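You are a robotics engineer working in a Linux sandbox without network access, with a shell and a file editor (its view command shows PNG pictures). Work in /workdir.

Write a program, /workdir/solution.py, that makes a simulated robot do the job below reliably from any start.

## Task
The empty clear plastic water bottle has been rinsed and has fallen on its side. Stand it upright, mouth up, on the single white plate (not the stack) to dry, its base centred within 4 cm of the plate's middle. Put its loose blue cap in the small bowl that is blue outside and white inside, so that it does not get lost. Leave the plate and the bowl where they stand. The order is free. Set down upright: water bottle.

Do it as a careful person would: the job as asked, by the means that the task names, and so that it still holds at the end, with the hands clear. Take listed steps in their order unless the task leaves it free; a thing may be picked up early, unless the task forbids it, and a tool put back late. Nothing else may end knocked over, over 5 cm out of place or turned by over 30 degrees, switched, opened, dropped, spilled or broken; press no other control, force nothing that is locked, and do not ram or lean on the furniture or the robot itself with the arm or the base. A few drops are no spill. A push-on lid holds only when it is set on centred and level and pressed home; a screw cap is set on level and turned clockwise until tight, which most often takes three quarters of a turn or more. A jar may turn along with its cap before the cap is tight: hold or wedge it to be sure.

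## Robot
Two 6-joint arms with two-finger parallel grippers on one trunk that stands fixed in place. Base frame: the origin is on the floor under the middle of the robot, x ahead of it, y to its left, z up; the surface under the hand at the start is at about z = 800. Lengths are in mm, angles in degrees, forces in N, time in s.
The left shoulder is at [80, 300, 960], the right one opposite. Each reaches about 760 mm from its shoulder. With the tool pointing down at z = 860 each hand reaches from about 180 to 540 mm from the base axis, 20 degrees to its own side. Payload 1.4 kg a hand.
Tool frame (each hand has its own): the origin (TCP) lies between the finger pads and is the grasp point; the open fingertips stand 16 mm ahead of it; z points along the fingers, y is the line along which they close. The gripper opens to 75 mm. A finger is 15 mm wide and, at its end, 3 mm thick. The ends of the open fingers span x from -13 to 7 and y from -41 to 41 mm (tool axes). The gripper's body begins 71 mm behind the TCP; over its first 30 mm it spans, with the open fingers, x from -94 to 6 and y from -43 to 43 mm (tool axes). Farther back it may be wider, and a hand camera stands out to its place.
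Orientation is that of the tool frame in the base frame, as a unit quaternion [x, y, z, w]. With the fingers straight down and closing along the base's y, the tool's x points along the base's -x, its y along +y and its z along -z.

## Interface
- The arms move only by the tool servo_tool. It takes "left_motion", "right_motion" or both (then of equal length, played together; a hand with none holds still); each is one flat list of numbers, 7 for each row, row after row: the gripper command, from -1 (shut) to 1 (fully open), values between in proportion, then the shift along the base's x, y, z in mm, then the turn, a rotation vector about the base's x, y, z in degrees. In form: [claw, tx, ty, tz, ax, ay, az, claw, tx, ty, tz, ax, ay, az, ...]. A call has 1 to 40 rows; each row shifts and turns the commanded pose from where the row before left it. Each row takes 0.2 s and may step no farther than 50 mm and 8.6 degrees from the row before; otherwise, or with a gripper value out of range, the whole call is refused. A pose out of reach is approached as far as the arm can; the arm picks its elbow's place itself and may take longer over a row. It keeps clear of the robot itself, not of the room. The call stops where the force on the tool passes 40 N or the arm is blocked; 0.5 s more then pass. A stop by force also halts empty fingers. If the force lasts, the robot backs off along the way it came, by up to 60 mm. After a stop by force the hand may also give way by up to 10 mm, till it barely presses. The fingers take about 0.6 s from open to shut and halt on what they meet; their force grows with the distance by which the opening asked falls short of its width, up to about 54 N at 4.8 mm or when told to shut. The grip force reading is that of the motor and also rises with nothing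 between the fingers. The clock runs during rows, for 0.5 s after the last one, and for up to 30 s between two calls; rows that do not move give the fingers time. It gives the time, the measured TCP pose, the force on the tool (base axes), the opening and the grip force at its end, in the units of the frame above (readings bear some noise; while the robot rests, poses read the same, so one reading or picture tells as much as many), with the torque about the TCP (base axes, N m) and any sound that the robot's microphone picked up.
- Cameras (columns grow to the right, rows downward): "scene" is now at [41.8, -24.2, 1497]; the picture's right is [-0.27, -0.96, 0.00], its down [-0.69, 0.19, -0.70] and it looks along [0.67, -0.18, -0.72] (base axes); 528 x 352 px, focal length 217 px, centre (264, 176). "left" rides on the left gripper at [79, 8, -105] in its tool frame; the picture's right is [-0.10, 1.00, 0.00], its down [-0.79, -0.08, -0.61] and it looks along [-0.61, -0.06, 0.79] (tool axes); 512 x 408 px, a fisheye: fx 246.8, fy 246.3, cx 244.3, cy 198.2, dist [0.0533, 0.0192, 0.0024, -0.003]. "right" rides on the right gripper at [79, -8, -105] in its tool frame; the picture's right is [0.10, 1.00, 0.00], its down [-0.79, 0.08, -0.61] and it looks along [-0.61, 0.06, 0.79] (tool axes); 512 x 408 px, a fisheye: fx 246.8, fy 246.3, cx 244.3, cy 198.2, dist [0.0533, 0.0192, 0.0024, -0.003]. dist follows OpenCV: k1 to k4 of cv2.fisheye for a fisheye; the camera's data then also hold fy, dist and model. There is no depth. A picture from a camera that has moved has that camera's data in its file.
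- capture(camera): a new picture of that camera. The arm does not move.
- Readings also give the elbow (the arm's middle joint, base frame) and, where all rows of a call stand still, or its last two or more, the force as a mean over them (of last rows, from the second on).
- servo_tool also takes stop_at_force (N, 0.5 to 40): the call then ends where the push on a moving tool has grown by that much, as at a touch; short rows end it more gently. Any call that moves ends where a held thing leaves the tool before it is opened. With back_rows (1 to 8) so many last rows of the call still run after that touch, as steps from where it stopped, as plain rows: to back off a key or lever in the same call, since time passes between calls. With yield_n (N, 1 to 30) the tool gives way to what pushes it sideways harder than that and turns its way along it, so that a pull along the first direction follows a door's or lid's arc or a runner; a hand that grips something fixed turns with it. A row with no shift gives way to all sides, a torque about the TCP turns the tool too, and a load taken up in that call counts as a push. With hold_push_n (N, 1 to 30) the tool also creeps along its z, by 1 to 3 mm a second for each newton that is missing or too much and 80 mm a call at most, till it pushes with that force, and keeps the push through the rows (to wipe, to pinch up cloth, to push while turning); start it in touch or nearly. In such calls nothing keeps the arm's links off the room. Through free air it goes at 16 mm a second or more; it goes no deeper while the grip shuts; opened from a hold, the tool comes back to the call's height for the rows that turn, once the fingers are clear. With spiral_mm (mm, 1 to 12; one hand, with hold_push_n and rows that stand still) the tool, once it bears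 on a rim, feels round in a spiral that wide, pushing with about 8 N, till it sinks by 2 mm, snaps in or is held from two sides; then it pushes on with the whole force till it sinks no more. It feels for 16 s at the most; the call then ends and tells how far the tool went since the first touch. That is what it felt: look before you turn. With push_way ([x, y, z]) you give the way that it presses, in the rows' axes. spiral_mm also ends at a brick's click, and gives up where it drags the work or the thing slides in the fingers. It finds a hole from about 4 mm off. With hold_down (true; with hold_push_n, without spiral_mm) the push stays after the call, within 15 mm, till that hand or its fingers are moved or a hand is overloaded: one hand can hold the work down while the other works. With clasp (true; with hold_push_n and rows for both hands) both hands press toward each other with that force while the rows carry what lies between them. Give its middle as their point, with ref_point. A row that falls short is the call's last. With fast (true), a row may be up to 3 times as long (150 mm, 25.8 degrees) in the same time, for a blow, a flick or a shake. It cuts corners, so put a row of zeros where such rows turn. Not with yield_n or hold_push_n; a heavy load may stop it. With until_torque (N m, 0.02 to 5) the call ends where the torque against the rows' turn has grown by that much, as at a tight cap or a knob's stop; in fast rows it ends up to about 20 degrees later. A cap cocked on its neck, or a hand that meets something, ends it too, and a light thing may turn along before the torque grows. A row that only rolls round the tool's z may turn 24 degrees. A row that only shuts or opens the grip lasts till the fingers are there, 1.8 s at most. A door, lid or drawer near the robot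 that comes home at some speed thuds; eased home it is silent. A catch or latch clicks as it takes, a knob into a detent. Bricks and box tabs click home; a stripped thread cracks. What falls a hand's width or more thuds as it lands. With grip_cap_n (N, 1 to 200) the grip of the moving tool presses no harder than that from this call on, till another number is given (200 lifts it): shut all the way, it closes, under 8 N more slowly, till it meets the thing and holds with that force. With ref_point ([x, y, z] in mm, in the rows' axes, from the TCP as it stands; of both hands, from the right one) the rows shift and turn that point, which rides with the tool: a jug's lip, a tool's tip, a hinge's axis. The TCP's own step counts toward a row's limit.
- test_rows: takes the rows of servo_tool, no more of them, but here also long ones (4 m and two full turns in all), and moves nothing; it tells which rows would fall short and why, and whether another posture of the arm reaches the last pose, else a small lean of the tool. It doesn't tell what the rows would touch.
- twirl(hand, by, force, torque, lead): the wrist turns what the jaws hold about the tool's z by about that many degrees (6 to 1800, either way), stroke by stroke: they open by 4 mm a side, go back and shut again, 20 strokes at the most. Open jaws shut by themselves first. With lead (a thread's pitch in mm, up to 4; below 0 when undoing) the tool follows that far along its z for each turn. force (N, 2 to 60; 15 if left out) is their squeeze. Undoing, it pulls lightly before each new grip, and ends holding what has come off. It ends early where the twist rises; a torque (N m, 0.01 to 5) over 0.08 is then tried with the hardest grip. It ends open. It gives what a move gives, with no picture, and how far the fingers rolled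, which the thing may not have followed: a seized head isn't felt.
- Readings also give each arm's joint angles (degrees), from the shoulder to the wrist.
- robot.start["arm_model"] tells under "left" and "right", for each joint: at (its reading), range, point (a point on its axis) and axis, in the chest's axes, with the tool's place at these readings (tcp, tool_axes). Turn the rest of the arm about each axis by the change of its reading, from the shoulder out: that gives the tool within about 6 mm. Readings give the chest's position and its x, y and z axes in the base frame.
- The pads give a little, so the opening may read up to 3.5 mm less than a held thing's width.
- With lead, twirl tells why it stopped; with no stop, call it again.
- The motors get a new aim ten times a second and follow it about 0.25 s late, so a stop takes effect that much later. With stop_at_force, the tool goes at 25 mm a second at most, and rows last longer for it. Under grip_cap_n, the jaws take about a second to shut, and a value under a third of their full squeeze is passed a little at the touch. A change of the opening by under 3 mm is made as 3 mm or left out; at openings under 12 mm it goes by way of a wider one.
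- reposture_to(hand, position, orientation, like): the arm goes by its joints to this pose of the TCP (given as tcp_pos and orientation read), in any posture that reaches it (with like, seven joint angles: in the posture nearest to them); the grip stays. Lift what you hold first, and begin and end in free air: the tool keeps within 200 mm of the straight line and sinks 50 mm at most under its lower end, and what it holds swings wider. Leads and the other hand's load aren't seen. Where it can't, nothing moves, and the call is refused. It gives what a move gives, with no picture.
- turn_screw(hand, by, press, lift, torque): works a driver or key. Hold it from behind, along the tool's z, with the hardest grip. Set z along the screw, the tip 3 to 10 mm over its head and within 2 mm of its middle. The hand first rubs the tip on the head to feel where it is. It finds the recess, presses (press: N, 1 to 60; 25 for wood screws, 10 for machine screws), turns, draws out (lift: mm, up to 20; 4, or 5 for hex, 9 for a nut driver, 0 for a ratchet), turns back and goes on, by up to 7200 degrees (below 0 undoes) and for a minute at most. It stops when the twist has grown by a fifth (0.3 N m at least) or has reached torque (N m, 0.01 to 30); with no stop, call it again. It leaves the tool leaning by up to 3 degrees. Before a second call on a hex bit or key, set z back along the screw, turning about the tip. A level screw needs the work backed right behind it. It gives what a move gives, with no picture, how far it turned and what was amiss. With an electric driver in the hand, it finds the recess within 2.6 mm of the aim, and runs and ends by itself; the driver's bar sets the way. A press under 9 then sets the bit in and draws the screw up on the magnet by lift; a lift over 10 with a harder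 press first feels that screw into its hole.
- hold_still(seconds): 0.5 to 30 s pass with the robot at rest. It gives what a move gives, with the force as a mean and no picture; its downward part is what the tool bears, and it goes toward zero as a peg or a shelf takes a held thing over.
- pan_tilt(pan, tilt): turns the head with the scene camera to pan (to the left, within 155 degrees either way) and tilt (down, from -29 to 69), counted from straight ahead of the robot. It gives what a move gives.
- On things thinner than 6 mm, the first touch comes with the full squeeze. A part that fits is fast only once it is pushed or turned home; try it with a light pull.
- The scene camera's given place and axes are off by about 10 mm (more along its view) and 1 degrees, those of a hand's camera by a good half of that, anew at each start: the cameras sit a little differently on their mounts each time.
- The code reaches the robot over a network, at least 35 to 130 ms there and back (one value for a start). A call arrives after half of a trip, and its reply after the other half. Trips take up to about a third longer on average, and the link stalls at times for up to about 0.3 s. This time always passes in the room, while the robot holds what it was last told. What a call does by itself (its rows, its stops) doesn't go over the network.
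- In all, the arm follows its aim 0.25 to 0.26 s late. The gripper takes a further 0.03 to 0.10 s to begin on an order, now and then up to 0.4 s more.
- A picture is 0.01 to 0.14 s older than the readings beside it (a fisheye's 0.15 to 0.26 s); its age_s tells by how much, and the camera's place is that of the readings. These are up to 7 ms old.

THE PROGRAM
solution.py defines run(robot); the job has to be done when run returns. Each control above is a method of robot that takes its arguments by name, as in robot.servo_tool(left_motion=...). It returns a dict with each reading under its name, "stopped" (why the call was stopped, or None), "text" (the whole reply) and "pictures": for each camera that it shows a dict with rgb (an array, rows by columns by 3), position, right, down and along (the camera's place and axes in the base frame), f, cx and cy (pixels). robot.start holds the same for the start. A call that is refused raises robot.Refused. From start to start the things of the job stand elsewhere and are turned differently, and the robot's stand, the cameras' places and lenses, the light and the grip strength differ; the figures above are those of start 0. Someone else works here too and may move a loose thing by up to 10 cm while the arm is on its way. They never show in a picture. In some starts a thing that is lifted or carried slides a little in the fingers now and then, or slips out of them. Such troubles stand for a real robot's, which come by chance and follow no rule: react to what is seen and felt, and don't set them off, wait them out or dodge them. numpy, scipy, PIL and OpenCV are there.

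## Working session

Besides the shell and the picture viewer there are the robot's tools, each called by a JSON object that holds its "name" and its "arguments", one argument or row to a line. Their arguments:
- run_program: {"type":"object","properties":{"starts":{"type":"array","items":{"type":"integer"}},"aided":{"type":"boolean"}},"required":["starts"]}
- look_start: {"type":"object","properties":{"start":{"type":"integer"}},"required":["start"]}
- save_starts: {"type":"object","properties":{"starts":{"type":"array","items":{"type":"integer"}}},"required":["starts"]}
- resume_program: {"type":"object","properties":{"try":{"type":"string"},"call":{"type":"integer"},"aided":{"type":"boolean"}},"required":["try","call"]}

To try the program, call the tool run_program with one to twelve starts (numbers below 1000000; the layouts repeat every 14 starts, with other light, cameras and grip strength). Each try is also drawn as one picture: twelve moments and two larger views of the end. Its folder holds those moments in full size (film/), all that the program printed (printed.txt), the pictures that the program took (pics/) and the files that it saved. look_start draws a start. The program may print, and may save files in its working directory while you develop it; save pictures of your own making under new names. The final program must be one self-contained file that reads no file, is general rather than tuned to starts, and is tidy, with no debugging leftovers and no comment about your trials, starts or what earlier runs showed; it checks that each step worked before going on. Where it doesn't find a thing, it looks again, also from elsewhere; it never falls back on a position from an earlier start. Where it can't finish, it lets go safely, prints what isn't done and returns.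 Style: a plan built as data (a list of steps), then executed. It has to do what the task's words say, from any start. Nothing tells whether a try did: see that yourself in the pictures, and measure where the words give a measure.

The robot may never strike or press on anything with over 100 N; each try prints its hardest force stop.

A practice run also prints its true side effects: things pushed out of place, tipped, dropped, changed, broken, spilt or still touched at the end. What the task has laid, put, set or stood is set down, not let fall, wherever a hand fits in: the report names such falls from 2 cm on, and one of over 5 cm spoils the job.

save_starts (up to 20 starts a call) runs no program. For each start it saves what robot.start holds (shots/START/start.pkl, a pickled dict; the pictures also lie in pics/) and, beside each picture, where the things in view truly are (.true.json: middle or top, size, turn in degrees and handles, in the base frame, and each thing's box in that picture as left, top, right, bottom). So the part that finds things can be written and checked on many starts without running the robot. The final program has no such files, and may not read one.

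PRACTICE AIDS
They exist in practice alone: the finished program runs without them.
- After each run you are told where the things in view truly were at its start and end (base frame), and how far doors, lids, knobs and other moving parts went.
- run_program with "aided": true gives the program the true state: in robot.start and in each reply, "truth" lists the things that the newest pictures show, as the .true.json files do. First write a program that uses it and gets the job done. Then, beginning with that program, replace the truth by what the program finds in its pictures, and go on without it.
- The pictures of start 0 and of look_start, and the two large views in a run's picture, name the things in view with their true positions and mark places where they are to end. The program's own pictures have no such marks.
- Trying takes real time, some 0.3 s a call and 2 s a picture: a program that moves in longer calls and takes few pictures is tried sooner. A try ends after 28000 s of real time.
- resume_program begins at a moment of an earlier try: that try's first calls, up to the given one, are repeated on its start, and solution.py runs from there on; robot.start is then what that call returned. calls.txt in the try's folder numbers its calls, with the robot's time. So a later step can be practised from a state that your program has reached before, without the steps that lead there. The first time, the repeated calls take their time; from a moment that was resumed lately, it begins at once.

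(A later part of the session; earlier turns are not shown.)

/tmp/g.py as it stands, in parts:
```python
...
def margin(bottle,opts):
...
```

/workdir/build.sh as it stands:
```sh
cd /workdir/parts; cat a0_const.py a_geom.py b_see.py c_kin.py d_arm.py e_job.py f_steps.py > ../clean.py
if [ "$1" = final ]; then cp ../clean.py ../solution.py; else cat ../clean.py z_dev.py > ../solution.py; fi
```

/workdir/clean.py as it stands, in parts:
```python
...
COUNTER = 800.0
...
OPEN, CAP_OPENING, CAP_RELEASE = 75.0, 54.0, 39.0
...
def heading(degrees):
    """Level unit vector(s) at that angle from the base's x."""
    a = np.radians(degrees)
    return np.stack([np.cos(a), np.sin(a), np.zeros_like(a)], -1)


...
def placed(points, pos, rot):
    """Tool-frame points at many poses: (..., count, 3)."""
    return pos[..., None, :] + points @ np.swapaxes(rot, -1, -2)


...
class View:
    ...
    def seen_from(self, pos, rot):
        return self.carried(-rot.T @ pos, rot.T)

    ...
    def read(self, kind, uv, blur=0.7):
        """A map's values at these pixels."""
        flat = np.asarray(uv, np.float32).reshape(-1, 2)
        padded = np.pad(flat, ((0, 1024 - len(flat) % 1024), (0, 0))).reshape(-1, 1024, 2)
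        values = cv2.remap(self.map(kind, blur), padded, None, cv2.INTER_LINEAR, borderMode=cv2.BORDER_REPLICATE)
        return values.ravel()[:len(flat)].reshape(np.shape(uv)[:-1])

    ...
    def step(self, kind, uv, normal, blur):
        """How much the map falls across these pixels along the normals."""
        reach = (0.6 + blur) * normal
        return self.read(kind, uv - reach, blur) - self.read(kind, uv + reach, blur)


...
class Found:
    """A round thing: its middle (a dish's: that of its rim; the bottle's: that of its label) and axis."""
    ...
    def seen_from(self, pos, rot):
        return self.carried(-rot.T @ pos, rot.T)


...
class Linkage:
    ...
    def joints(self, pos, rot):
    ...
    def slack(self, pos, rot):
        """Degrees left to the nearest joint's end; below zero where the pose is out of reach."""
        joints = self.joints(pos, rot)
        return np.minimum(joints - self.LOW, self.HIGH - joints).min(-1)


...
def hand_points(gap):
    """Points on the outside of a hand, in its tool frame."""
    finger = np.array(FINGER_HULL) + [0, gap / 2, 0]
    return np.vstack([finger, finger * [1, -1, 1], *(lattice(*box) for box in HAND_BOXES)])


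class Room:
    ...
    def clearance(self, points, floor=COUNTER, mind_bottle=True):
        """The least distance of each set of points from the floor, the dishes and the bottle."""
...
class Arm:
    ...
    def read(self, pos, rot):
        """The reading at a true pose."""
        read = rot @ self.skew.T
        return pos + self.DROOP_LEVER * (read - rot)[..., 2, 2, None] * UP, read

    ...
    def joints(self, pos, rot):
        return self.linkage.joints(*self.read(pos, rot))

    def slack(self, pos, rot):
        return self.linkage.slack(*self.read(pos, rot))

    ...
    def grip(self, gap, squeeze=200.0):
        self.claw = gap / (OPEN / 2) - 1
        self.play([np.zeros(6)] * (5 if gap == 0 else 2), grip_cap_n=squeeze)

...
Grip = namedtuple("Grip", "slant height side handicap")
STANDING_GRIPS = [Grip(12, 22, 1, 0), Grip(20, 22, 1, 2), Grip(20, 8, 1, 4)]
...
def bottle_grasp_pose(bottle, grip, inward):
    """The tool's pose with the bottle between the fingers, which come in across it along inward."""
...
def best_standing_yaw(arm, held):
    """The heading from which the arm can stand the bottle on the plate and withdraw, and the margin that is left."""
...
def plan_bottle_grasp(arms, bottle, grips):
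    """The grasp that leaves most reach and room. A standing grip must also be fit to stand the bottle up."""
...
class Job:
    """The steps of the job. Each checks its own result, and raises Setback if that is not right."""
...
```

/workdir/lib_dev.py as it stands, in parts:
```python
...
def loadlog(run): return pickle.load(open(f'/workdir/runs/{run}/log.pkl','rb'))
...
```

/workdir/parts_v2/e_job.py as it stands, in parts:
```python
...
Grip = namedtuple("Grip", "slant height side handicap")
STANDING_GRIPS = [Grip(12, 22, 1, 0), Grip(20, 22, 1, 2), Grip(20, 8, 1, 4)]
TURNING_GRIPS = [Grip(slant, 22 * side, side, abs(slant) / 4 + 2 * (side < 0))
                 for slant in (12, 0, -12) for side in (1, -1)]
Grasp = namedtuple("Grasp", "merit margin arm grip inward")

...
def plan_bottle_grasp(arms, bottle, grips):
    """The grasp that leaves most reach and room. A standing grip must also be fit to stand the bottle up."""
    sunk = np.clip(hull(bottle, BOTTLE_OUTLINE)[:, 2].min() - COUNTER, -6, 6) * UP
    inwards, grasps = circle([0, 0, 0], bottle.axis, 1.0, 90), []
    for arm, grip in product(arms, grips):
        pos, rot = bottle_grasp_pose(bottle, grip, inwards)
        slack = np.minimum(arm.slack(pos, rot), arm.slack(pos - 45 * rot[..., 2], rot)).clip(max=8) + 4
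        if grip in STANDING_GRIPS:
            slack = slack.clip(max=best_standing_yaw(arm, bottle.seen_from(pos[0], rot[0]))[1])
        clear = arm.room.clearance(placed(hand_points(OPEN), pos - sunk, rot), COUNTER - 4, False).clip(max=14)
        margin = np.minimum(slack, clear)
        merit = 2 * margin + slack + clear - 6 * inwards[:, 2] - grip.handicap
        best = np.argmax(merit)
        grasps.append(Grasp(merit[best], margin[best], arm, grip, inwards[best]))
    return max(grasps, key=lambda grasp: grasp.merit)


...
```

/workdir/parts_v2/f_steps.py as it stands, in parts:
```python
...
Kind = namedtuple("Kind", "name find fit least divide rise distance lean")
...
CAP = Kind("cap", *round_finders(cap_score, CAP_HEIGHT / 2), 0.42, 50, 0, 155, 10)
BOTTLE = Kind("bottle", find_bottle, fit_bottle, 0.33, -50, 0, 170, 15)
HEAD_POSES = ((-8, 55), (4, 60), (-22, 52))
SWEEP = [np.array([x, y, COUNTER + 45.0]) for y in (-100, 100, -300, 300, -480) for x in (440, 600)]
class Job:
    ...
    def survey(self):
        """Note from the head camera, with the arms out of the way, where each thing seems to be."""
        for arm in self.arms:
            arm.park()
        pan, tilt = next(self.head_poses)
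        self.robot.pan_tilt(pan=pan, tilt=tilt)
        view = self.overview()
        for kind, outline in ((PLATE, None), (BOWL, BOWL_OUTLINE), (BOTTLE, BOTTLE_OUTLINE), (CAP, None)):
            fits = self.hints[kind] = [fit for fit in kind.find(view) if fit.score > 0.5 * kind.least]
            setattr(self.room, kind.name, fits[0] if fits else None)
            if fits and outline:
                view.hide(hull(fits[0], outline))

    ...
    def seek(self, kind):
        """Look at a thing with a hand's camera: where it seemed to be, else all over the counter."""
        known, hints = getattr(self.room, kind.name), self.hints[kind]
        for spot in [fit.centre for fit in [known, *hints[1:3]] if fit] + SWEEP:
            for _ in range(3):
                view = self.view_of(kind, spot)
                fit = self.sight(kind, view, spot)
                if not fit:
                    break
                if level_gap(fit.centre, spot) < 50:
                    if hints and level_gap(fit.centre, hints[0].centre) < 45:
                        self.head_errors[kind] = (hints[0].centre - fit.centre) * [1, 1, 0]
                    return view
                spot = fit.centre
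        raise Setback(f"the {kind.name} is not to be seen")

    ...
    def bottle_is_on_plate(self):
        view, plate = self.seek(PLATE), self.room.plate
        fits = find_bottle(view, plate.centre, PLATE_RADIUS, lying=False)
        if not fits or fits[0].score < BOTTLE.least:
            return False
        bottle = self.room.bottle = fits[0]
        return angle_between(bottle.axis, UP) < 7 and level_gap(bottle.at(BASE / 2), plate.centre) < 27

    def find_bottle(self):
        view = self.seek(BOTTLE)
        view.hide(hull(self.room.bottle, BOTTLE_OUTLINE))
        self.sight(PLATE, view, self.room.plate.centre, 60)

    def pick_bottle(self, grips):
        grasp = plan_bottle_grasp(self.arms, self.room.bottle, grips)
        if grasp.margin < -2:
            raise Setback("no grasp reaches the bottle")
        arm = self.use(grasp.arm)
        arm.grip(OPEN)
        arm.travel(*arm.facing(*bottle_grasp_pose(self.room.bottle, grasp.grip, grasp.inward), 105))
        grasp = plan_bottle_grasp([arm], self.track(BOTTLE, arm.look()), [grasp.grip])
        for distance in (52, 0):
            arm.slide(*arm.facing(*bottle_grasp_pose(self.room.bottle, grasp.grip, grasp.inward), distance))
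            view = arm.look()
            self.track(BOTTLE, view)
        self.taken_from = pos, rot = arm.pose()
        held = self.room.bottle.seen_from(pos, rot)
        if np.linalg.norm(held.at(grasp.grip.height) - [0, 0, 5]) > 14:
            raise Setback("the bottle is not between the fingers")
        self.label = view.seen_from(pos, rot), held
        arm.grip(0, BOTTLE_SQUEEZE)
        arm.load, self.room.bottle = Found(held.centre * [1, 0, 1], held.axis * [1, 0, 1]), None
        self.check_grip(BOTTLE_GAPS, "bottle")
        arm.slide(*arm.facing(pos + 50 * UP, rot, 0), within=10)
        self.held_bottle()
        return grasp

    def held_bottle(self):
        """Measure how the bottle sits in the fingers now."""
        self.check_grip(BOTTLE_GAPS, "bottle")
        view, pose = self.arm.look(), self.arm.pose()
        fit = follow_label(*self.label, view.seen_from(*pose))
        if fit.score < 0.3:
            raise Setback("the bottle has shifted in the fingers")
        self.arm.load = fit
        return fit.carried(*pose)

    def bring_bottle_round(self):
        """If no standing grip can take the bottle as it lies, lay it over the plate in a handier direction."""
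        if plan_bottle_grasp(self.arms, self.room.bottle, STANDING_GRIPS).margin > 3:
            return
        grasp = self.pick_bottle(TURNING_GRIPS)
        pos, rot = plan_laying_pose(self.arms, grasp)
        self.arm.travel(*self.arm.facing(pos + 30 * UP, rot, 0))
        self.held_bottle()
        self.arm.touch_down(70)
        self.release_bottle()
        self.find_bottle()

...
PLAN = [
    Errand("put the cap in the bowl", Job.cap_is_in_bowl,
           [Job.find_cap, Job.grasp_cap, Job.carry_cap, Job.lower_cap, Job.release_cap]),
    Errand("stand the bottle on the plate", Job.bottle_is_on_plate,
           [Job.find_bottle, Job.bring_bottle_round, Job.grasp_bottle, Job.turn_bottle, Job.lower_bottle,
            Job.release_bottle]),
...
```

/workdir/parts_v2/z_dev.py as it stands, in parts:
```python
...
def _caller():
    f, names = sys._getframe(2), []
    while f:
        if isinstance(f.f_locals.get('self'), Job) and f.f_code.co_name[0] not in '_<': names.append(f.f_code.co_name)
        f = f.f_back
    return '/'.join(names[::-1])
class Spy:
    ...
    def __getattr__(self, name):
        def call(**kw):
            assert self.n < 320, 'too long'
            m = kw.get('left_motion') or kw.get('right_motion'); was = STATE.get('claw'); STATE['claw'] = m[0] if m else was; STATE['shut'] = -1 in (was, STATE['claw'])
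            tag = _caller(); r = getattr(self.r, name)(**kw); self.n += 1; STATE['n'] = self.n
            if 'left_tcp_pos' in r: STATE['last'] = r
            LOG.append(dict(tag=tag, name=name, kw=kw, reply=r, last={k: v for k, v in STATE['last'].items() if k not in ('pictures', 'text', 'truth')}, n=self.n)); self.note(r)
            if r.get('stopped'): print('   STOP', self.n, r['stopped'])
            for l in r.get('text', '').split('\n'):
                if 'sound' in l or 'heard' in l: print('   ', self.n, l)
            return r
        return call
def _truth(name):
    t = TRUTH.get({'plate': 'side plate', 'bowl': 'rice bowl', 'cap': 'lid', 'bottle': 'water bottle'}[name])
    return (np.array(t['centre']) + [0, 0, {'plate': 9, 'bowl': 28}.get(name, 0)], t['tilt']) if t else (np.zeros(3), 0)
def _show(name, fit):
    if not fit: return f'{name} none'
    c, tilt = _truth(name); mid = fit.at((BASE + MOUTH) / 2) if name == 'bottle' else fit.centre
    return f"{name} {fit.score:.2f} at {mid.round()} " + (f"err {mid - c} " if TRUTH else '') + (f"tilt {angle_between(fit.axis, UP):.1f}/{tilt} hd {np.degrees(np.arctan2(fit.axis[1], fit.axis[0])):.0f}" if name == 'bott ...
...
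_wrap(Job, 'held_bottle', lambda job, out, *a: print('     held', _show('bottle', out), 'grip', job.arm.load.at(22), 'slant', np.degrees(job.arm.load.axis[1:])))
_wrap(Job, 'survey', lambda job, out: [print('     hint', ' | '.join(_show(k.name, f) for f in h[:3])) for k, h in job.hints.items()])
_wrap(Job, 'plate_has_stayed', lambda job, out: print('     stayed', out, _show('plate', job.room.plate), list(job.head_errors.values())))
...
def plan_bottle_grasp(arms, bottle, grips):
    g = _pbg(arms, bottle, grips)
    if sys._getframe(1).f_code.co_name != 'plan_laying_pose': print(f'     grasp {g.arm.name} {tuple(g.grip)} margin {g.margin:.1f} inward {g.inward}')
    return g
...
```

```bash
cd /workdir && for r in runs/009* runs/010*; do echo -n "$r: "; grep '     grasp' $r/trace.txt | head -3 | sed 's/     grasp //; s/inward//' | tr '\n' '|'; echo; done | cut -c1-200
```

```text
runs/009_start14: 
runs/009_start15: 
runs/009_start16: 
runs/009_start17: 
runs/009_start18: 
runs/009_start19: 
runs/009_start20: 
runs/009_start21: 
runs/009_start22: 
runs/009_start25: 
runs/009_start26: 
runs/009_start27: 
runs/010_start22: left (12, 22, 1, 0) margin 12.0  [ 0.4 -0.  -0.9]|left (12, 22, 1, 0) margin 12.0  [ 0.4 -0.  -0.9]|left (12, 22, 1, 0) margin 12.0  [ 0.4 -0.  -0.9]|
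runs/010_start26: left (20, 8, 1, 4) margin 3.2  [ 0.5  0.3 -0.8]|left (20, 8, 1, 4) margin 3.2  [ 0.5  0.3 -0.8]|left (20, 8, 1, 4) margin 2.4  [ 0.5  0.2 -0.8]|
runs/010_start28: left (12, 22, 1, 0) margin 12.0  [ 0.3 -0.  -1. ]|left (12, 22, 1, 0) margin 12.0  [ 0.3 -0.  -1. ]|left (12, 22, 1, 0) margin 12.0  [ 0.2 -0.  -1. ]|
runs/010_start29: left (12, 22, 1, 0) margin 2.8  [ 0.4  0.2 -0.9]|left (-12, 22, 1, 3.0) margin 9.6  [ 0.2  0.2 -1. ]|left (-12, 22, 1, 3.0) margin 10.4  [ 0.2  0.2 -1. ]|
runs/010_start30: left (12, 22, 1, 0) margin 12.0  [ 0.4 -0.1 -0.9]|left (12, 22, 1, 0) margin 12.0  [ 0.4 -0.1 -0.9]|left (12, 22, 1, 0) margin 12.0  [ 0.4 -0.1 -0.9]|
runs/010_start31: left (12, 22, 1, 0) margin 12.0  [ 0.2 -0.  -1. ]|left (12, 22, 1, 0) margin 12.0  [ 0.2 -0.  -1. ]|left (12, 22, 1, 0) margin 12.0  [ 0.2  0.  -1. ]|
runs/010_start32: left (12, 22, 1, 0) margin 12.0  [ 0.2 -0.  -1. ]|left (12, 22, 1, 0) margin 12.0  [ 0.2 -0.  -1. ]|left (12, 22, 1, 0) margin 12.0  [ 0.2 -0.  -1. ]|
runs/010_start33: left (12, 22, 1, 0) margin 12.0  [ 0.2 -0.1 -1. ]|left (12, 22, 1, 0) margin 12.0  [ 0.2 -0.1 -1. ]|left (12, 22, 1, 0) margin 12.0  [ 0.2 -0.1 -1. ]|
runs/010_start34: left (12, 22, 1, 0) margin 12.0  [ 0.2  0.  -1. ]|left (12, 22, 1, 0) margin 12.0  [ 0.2  0.  -1. ]|left (12, 22, 1, 0) margin 12.0  [ 0.2  0.  -1. ]|
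runs/010_start35: left (12, 22, 1, 0) margin -7.5  [ 0.4  0.2 -0.9]|left (0, -22, -1, 2.0) margin 9.0  [ 0.6  0.2 -0.8]|left (12, 22, 1, 0) margin -5.1  [ 0.4  0.2 -0.9]|
runs/010_start36: left (12, 22, 1, 0) margin 12.0  [ 0.4 -0.  -0.9]|left (12, 22, 1, 0) margin 12.0  [ 0.4 -0.  -0.9]|left (12, 22, 1, 0) margin 12.0  [ 0.4 -0.  -0.9]|
runs/010_start39: left (12, 22, 1, 0) margin 12.0  [ 0.2  0.  -1. ]|left (12, 22, 1, 0) margin 12.0  [ 0.2  0.  -1. ]|left (12, 22, 1, 0) margin 12.0  [ 0.2  0.  -1. ]|
```

```bash
cd /workdir && sh build.sh && cat > /tmp/t3.py <<'E'
import sys;sys.path.insert(0,'/workdir')
from lib_dev import *
import clean
from clean import *
np.set_printoptions(precision=1,suppress=True,linewidth=200)
class R: pass
for run,n in (('010_start29',42),('010_start35',76),('010_start26',None),('009_start21',None),('009_start15',None)):
    L=loadlog(run);r=R();r.start=L[0]['reply'];job=Job(r)
    looks=[e for e in L if 'view' in e]
    e=[x for x in looks if 'pick_bottle' in x['tag'] or x['tag']=='grasp_bottle'];e=[x for x in e if n is None or x['n']>n][0]
    for k,v in e['room'].items(): setattr(job.room,k,v and Found(**v))
    prev=[x for x in looks if x['n']<e['n']][-1];job.arms[0].skew=prev['skew']
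    print(run,job.room.bottle.centre,job.room.bottle.axis)
    for slant in (0,6,12,20,28):
        out=''
        for h in (0,8,15,22,30):
            g=Grip(slant,h,1,0);clean.STANDING_GRIPS[:]=[g];arm=job.arms[0];p=plan_bottle_grasp([arm],job.room.bottle,[g]);pos,rot=bottle_grasp_pose(job.room.bottle,g,p.inward)
            out+=' | h%d m%5.1f sl%5.1f cl%5.1f st%5.1f'%(h,p.margin,arm.slack(pos,rot)+4,job.room.clearance(placed(hand_points(OPEN),pos,rot),COUNTER-4,False),best_standing_yaw(arm,job.room.bottle.seen_from(pos,rot))[1])
        print('  ',slant,out)
E
python3 /tmp/t3.py
```

```text
010_start29 [539.5 115.9 844.9] [-0.  -1.  -0.2]
   0  | h0 m -7.0 sl 11.8 cl 11.4 st -7.0 | h8 m -3.1 sl 20.5 cl  9.3 st -3.1 | h15 m -3.1 sl 19.4 cl  9.5 st -3.1 | h22 m -3.1 sl 18.3 cl  9.7 st -3.1 | h30 m  3.8 sl 16.7 cl  9.8 st  3.8
   6  | h0 m  3.5 sl 15.7 cl  9.3 st  3.5 | h8 m  5.3 sl 23.7 cl  7.1 st  6.6 | h15 m  5.4 sl 22.5 cl  7.3 st  6.6 | h22 m  5.5 sl 21.1 cl  7.4 st  6.6 | h30 m  5.5 sl 19.5 cl  7.4 st 12.0
   12  | h0 m  4.5 sl 18.5 cl  6.3 st 12.0 | h8 m  4.7 sl 16.7 cl  6.6 st 12.0 | h15 m  2.7 sl 24.5 cl  4.5 st 12.0 | h22 m  2.8 sl 23.0 cl  4.7 st 12.0 | h30 m  2.9 sl 21.1 cl  4.8 st 12.0
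   20  | h0 m  1.7 sl 17.0 cl  3.5 st 12.0 | h8 m -0.1 sl 24.2 cl  1.7 st 12.0 | h15 m  0.1 sl 22.3 cl  2.0 st 12.0 | h22 m  0.3 sl 20.3 cl  2.1 st 12.0 | h30 m -1.4 sl 27.3 cl  0.4 st 12.0
   28  | h0 m -2.7 sl 22.0 cl -0.8 st 12.0 | h8 m -4.1 sl 28.3 cl -2.3 st 12.0 | h15 m -4.8 sl 26.1 cl -2.9 st 12.0 | h22 m -7.8 sl 23.3 cl -6.0 st 12.0 | h30 m-11.4 sl 18.2 cl -9.5 st 12.0
010_start35 [540.5 137.2 852.9] [-0.  -1.  -0.3]
   0  | h0 m -7.0 sl 10.6 cl 13.2 st -7.0 | h8 m -3.1 sl  8.8 cl 13.0 st -3.1 | h15 m -3.1 sl 17.8 cl  9.9 st -3.1 | h22 m -3.1 sl 16.4 cl 10.0 st -3.1 | h30 m  4.3 sl 14.7 cl 10.0 st  4.3
   6  | h0 m  3.2 sl 13.2 cl 10.4 st  3.5 | h8 m  2.8 sl 21.0 cl  7.5 st  6.6 | h15 m  2.8 sl 19.6 cl  7.5 st  6.6 | h22 m  2.8 sl 18.0 cl  7.5 st  6.6 | h30 m  2.8 sl 16.0 cl  7.5 st 12.0
   12  | h0 m  3.3 sl 37.8 cl  3.3 st 12.0 | h8 m  0.1 sl 22.0 cl  4.8 st 12.0 | h15 m  0.1 sl 20.3 cl  4.8 st 12.0 | h22 m  0.1 sl 18.4 cl  4.8 st 12.0 | h30 m  0.1 sl 16.1 cl  4.8 st 12.0
   20  | h0 m  4.9 sl 30.6 cl  4.9 st 12.0 | h8 m -2.6 sl 27.0 cl  0.3 st 12.0 | h15 m -4.4 sl 25.0 cl  0.4 st 12.0 | h22 m -4.3 sl 22.9 cl  0.4 st 12.0 | h30 m -4.3 sl 20.2 cl  0.4 st 12.0
   28  | h0 m  1.0 sl 22.1 cl  5.7 st 12.0 | h8 m -1.1 sl 19.0 cl -0.6 st 12.0 | h15 m -7.2 sl 21.9 cl -3.2 st 12.0 | h22 m -8.2 sl 21.9 cl -3.5 st 12.0 | h30 m-14.5 sl 19.4 cl -9.8 st 12.0
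010_start26 [526.  130.2 851.6] [ 0.  -1.  -0.3]
   0  | h0 m -7.0 sl 15.3 cl 11.9 st -7.0 | h8 m -3.1 sl 13.9 cl  9.8 st -3.1 | h15 m -3.1 sl 12.5 cl  9.3 st -3.1 | h22 m -3.1 sl 10.9 cl  8.8 st -3.1 | h30 m  3.2 sl 18.7 cl  6.5 st  4.3
   6  | h0 m  3.5 sl 16.8 cl  9.2 st  3.5 | h8 m  3.8 sl 15.1 cl  7.0 st  6.6 | h15 m  3.1 sl 13.5 cl  6.3 st  6.6 | h22 m  0.7 sl 20.8 cl  3.9 st  6.6 | h30 m  0.5 sl 19.1 cl  3.8 st 12.0
   12  | h0 m  9.3 sl 25.3 cl  9.3 st 12.0 | h8 m  2.0 sl 23.6 cl  2.9 st 12.0 | h15 m -1.8 sl 22.1 cl  1.4 st 12.0 | h22 m -1.9 sl 20.4 cl  1.3 st 12.0 | h30 m -2.0 sl 18.3 cl  1.2 st 12.0
   20  | h0 m  8.8 sl 21.1 cl 10.7 st 12.0 | h8 m  3.2 sl 27.0 cl  3.2 st 12.0 | h15 m -3.2 sl 25.1 cl -2.4 st 12.0 | h22 m -6.1 sl 23.1 cl -2.9 st 12.0 | h30 m -6.2 sl 20.5 cl -2.9 st 12.0
   28  | h0 m  0.4 sl 21.1 cl  3.6 st 12.0 | h8 m -2.4 sl 18.2 cl  0.8 st 12.0 | h15 m -8.0 sl 24.0 cl -4.8 st 12.0 | h22 m-10.8 sl 21.3 cl -7.6 st 12.0 | h30 m-17.1 sl 21.4 cl-13.9 st 12.0
009_start21 [547.9 120.7 824.4] [-0.  -1.  -0.2]
   0  | h0 m -7.0 sl 10.6 cl -7.6 st -7.0 | h8 m -3.2 sl 19.9 cl -9.2 st -3.1 | h15 m -3.1 sl 18.5 cl -8.6 st -3.1 | h22 m -3.1 sl 16.9 cl -7.9 st -3.1 | h30 m -1.6 sl 13.9 cl -7.6 st  4.3
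   6  | h0 m -3.7 sl 13.8 cl -9.7 st  3.5 | h8 m -2.9 sl 11.4 cl -8.9 st  6.6 | h15 m -4.5 sl 20.6 cl-10.5 st  6.6 | h22 m -3.9 sl 18.8 cl -9.9 st  6.6 | h30 m -4.5 sl 15.5 cl-10.5 st 12.0
   12  | h0 m -6.1 sl 15.6 cl-12.1 st 12.0 | h8 m -7.7 sl 23.3 cl-13.7 st 12.0 | h15 m -7.0 sl 21.5 cl-13.0 st 12.0 | h22 m -6.3 sl 19.5 cl-12.3 st 12.0 | h30 m -7.2 sl 14.7 cl-13.2 st 12.0
   20  | h0 m-11.4 sl 22.0 cl-17.4 st 12.0 | h8 m-10.6 sl 19.4 cl-16.6 st 12.0 | h15 m -9.9 sl 15.5 cl-15.9 st 12.0 | h22 m-11.3 sl 23.0 cl-17.3 st 12.0 | h30 m-11.7 sl 18.2 cl-17.7 st 12.0
   28  | h0 m-15.9 sl 24.1 cl-17.7 st 12.0 | h8 m-15.0 sl 19.2 cl-21.0 st 12.0 | h15 m-16.1 sl 24.7 cl-22.1 st 12.0 | h22 m-15.4 sl 20.3 cl-21.4 st 12.0 | h30 m -9.6 sl -8.2 cl-15.6 st 12.0
009_start15 [539.4 116.4 844.9] [-0.  -1.  -0.2]
   0  | h0 m -7.0 sl 12.0 cl 11.6 st -7.0 | h8 m -4.1 sl 10.4 cl 12.0 st -4.1 | h15 m -3.1 sl 19.7 cl 10.0 st -3.1 | h22 m -3.1 sl 18.6 cl 10.3 st -3.1 | h30 m  0.2 sl 17.2 cl 10.6 st  0.2
   6  | h0 m  3.5 sl 16.2 cl  9.6 st  3.5 | h8 m  5.7 sl 24.1 cl  7.7 st  6.5 | h15 m  6.0 sl 23.0 cl  8.0 st  6.6 | h22 m  6.2 sl 21.7 cl  8.2 st  6.6 | h30 m  6.5 sl 20.1 cl  8.5 st 12.0
   12  | h0 m  4.7 sl 19.2 cl  6.7 st 12.0 | h8 m  5.1 sl 17.4 cl  7.1 st 12.0 | h15 m  5.3 sl 15.7 cl  7.4 st 12.0 | h22 m  3.4 sl 23.8 cl  5.4 st 12.0 | h30 m  3.7 sl 22.0 cl  5.7 st 12.0
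   20  | h0 m  1.8 sl 18.1 cl  3.8 st 12.0 | h8 m  0.1 sl 25.2 cl  2.1 st 12.0 | h15 m  0.4 sl 23.4 cl  2.4 st 12.0 | h22 m  0.8 sl 21.5 cl  2.8 st 12.0 | h30 m  1.1 sl 19.0 cl  3.1 st 12.0
   28  | h0 m -2.7 sl 23.3 cl -0.7 st 12.0 | h8 m -2.3 sl 20.7 cl -0.3 st 12.0 | h15 m -3.7 sl 27.5 cl -1.7 st 12.0 | h22 m -5.2 sl 25.0 cl -3.2 st 12.0 | h30 m -8.8 sl 20.3 cl -6.8 st 12.0
```

```bash
cd /workdir && python3 - <<'E'
s=open('parts/e_job.py').read()
s=s.replace("STANDING_GRIPS = [Grip(12, 22, 1, 0), Grip(20, 22, 1, 2), Grip(20, 8, 1, 4)]","STANDING_GRIPS = [Grip(12, 22, 1, 0), Grip(20, 22, 1, 2), Grip(12, 0, 1, 3), Grip(20, 0, 1, 4)]")
s=s.replace('Grasp = namedtuple("Grasp", "merit margin arm grip inward")','''# A planned grasp: margin is the least that is left of reach and room, deeper how much farther the fingers may go in.
Grasp = namedtuple("Grasp", "merit margin arm grip inward deeper")''')
s=s.replace('''        merit = 2 * margin + slack + clear - 6 * inwards[:, 2] - grip.handicap
        best = np.argmax(merit)
        grasps.append(Grasp(merit[best], margin[best], arm, grip, inwards[best]))
''','''        strain = 0.02 * np.abs(arm.joints(pos, rot)[:, [0, 4]]).sum(-1)
        merit = 2 * margin + slack + clear - 6 * inwards[:, 2] - strain - grip.handicap
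        best = np.argmax(merit)
        grasps.append(Grasp(merit[best], margin[best], arm, grip, inwards[best], np.clip(clear[best] - 9, 0, 5)))
''')
open('parts/e_job.py','w').write(s)
s=open('parts/f_steps.py').read()
s=s.replace('''BOTTLE = Kind("bottle", find_bottle, fit_bottle, 0.33, -50, 0, 170, 15)
''','''BOTTLE = Kind("bottle", find_bottle, fit_bottle, 0.28, -50, 0, 170, 15)
UPRIGHT_BOTTLE = BOTTLE._replace(rise=-35, distance=160, lean=38)
''')
s=s.replace("self.hints[kind]","self.hints[kind.name]").replace("self.head_errors[kind]","self.head_errors[kind.name]")
s=s.replace('''        view = self.seek(BOTTLE)
''','''        view = self.seek(UPRIGHT_BOTTLE if self.room.bottle and self.room.bottle.axis[2] > 0.6 else BOTTLE)
''')
s=s.replace("for distance in (52, 0):","for distance in (52, -grasp.deeper):")
s=s.replace("if fit.score < 0.3:","if fit.score < 0.45:").replace("plate.centre) < 27","plate.centre) < 31").replace("STANDING_GRIPS).margin > 3:","STANDING_GRIPS).margin > 0:")
open('parts/f_steps.py','w').write(s)
s=open('parts/z_dev.py').read()
s=s.replace("_show(k.name, f) for f in h[:3]","_show(k, f) for f in h[:3]")
s=s.replace("margin {g.margin:.1f} inward","margin {g.margin:.1f} deeper {g.deeper:.0f} inward")
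s=s.replace("""tag = _caller(); r = getattr(self.r, name)(**kw); self.n += 1""","""tag = _caller(); r = _fault(self.r, name, kw, tag) or getattr(self.r, name)(**kw); self.n += 1""")
s=s.replace("""def _truth(name):""","""import os, random
RND = random.Random(os.urandom(8)); FAULTS = []
FAULT = dict(kind=RND.choice(FAULTS) if FAULTS else '')
def _fault(robot, name, kw, tag):
    k = FAULT['kind'].split(':')
    if name != 'servo_tool' or k[0] != 'drop' or k[1] not in tag: return None
    key = 'left_motion' if 'left_motion' in kw else 'right_motion'; m = kw[key]
    if m[0] != -1 or len(m) < 28 or not np.any(np.reshape(m, (-1, 7))[:, 1:]): return None
    FAULT['kind'] = ''; share = RND.uniform(float(k[2]), float(k[3])); n = max(1, int(share * len(m) / 7))
    print(f'   !! injected drop in {tag} at {share:.2f}')
    robot.servo_tool(**{key: m[:7 * n] + [1.0 if 'bottle' in tag else 0.3, 0, 0, 0, 0, 0, 0] * 4}, grip_cap_n=200)
    r = dict(robot.servo_tool(**{key: [-1, 0, 0, 0, 0, 0, 0] * 5}, grip_cap_n=8)); r['stopped'] = 'injected: the held thing left the tool'
    return r
def _corrupt(job, step):
    k = FAULT['kind'].split(':')
    if k[0] == 'move' and k[1] == step:
        FAULT['kind'] = ''; d = RND.uniform(30, 100) * heading(RND.uniform(0, 360)); old = getattr(job.room, k[2])
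        setattr(job.room, k[2], Found(old.centre + d, old.axis, old.score)); print(f'   !! injected belief shift of {k[2]} before {step}: {d}')
def _stepped(step):
    def outer(job): _corrupt(job, step.__name__); return step(job)
    return outer
for _e in PLAN: _e.steps[:] = [_stepped(x) for x in _e.steps]
def _truth(name):""")
open('parts/z_dev.py','w').write(s)
E
cat > faults.sh <<'E'
sh /workdir/build.sh; sed -i "s/FAULTS = \[\]/FAULTS = [$1]/" /workdir/solution.py
E
sh faults.sh "'drop:turn_bottle:0.2:1','drop:turn_bottle:0.2:1','drop:turn_bottle:0.2:1','drop:grasp_bottle:0.8:1','drop:carry_cap:0.4:1'"; grep -n "FAULTS =" solution.py; python3 -c "import solution"
```

```text
1240:RND = random.Random(os.urandom(8)); FAULTS = ['drop:turn_bottle:0.2:1','drop:turn_bottle:0.2:1','drop:turn_bottle:0.2:1','drop:grasp_bottle:0.8:1','drop:carry_cap:0.4:1']
```

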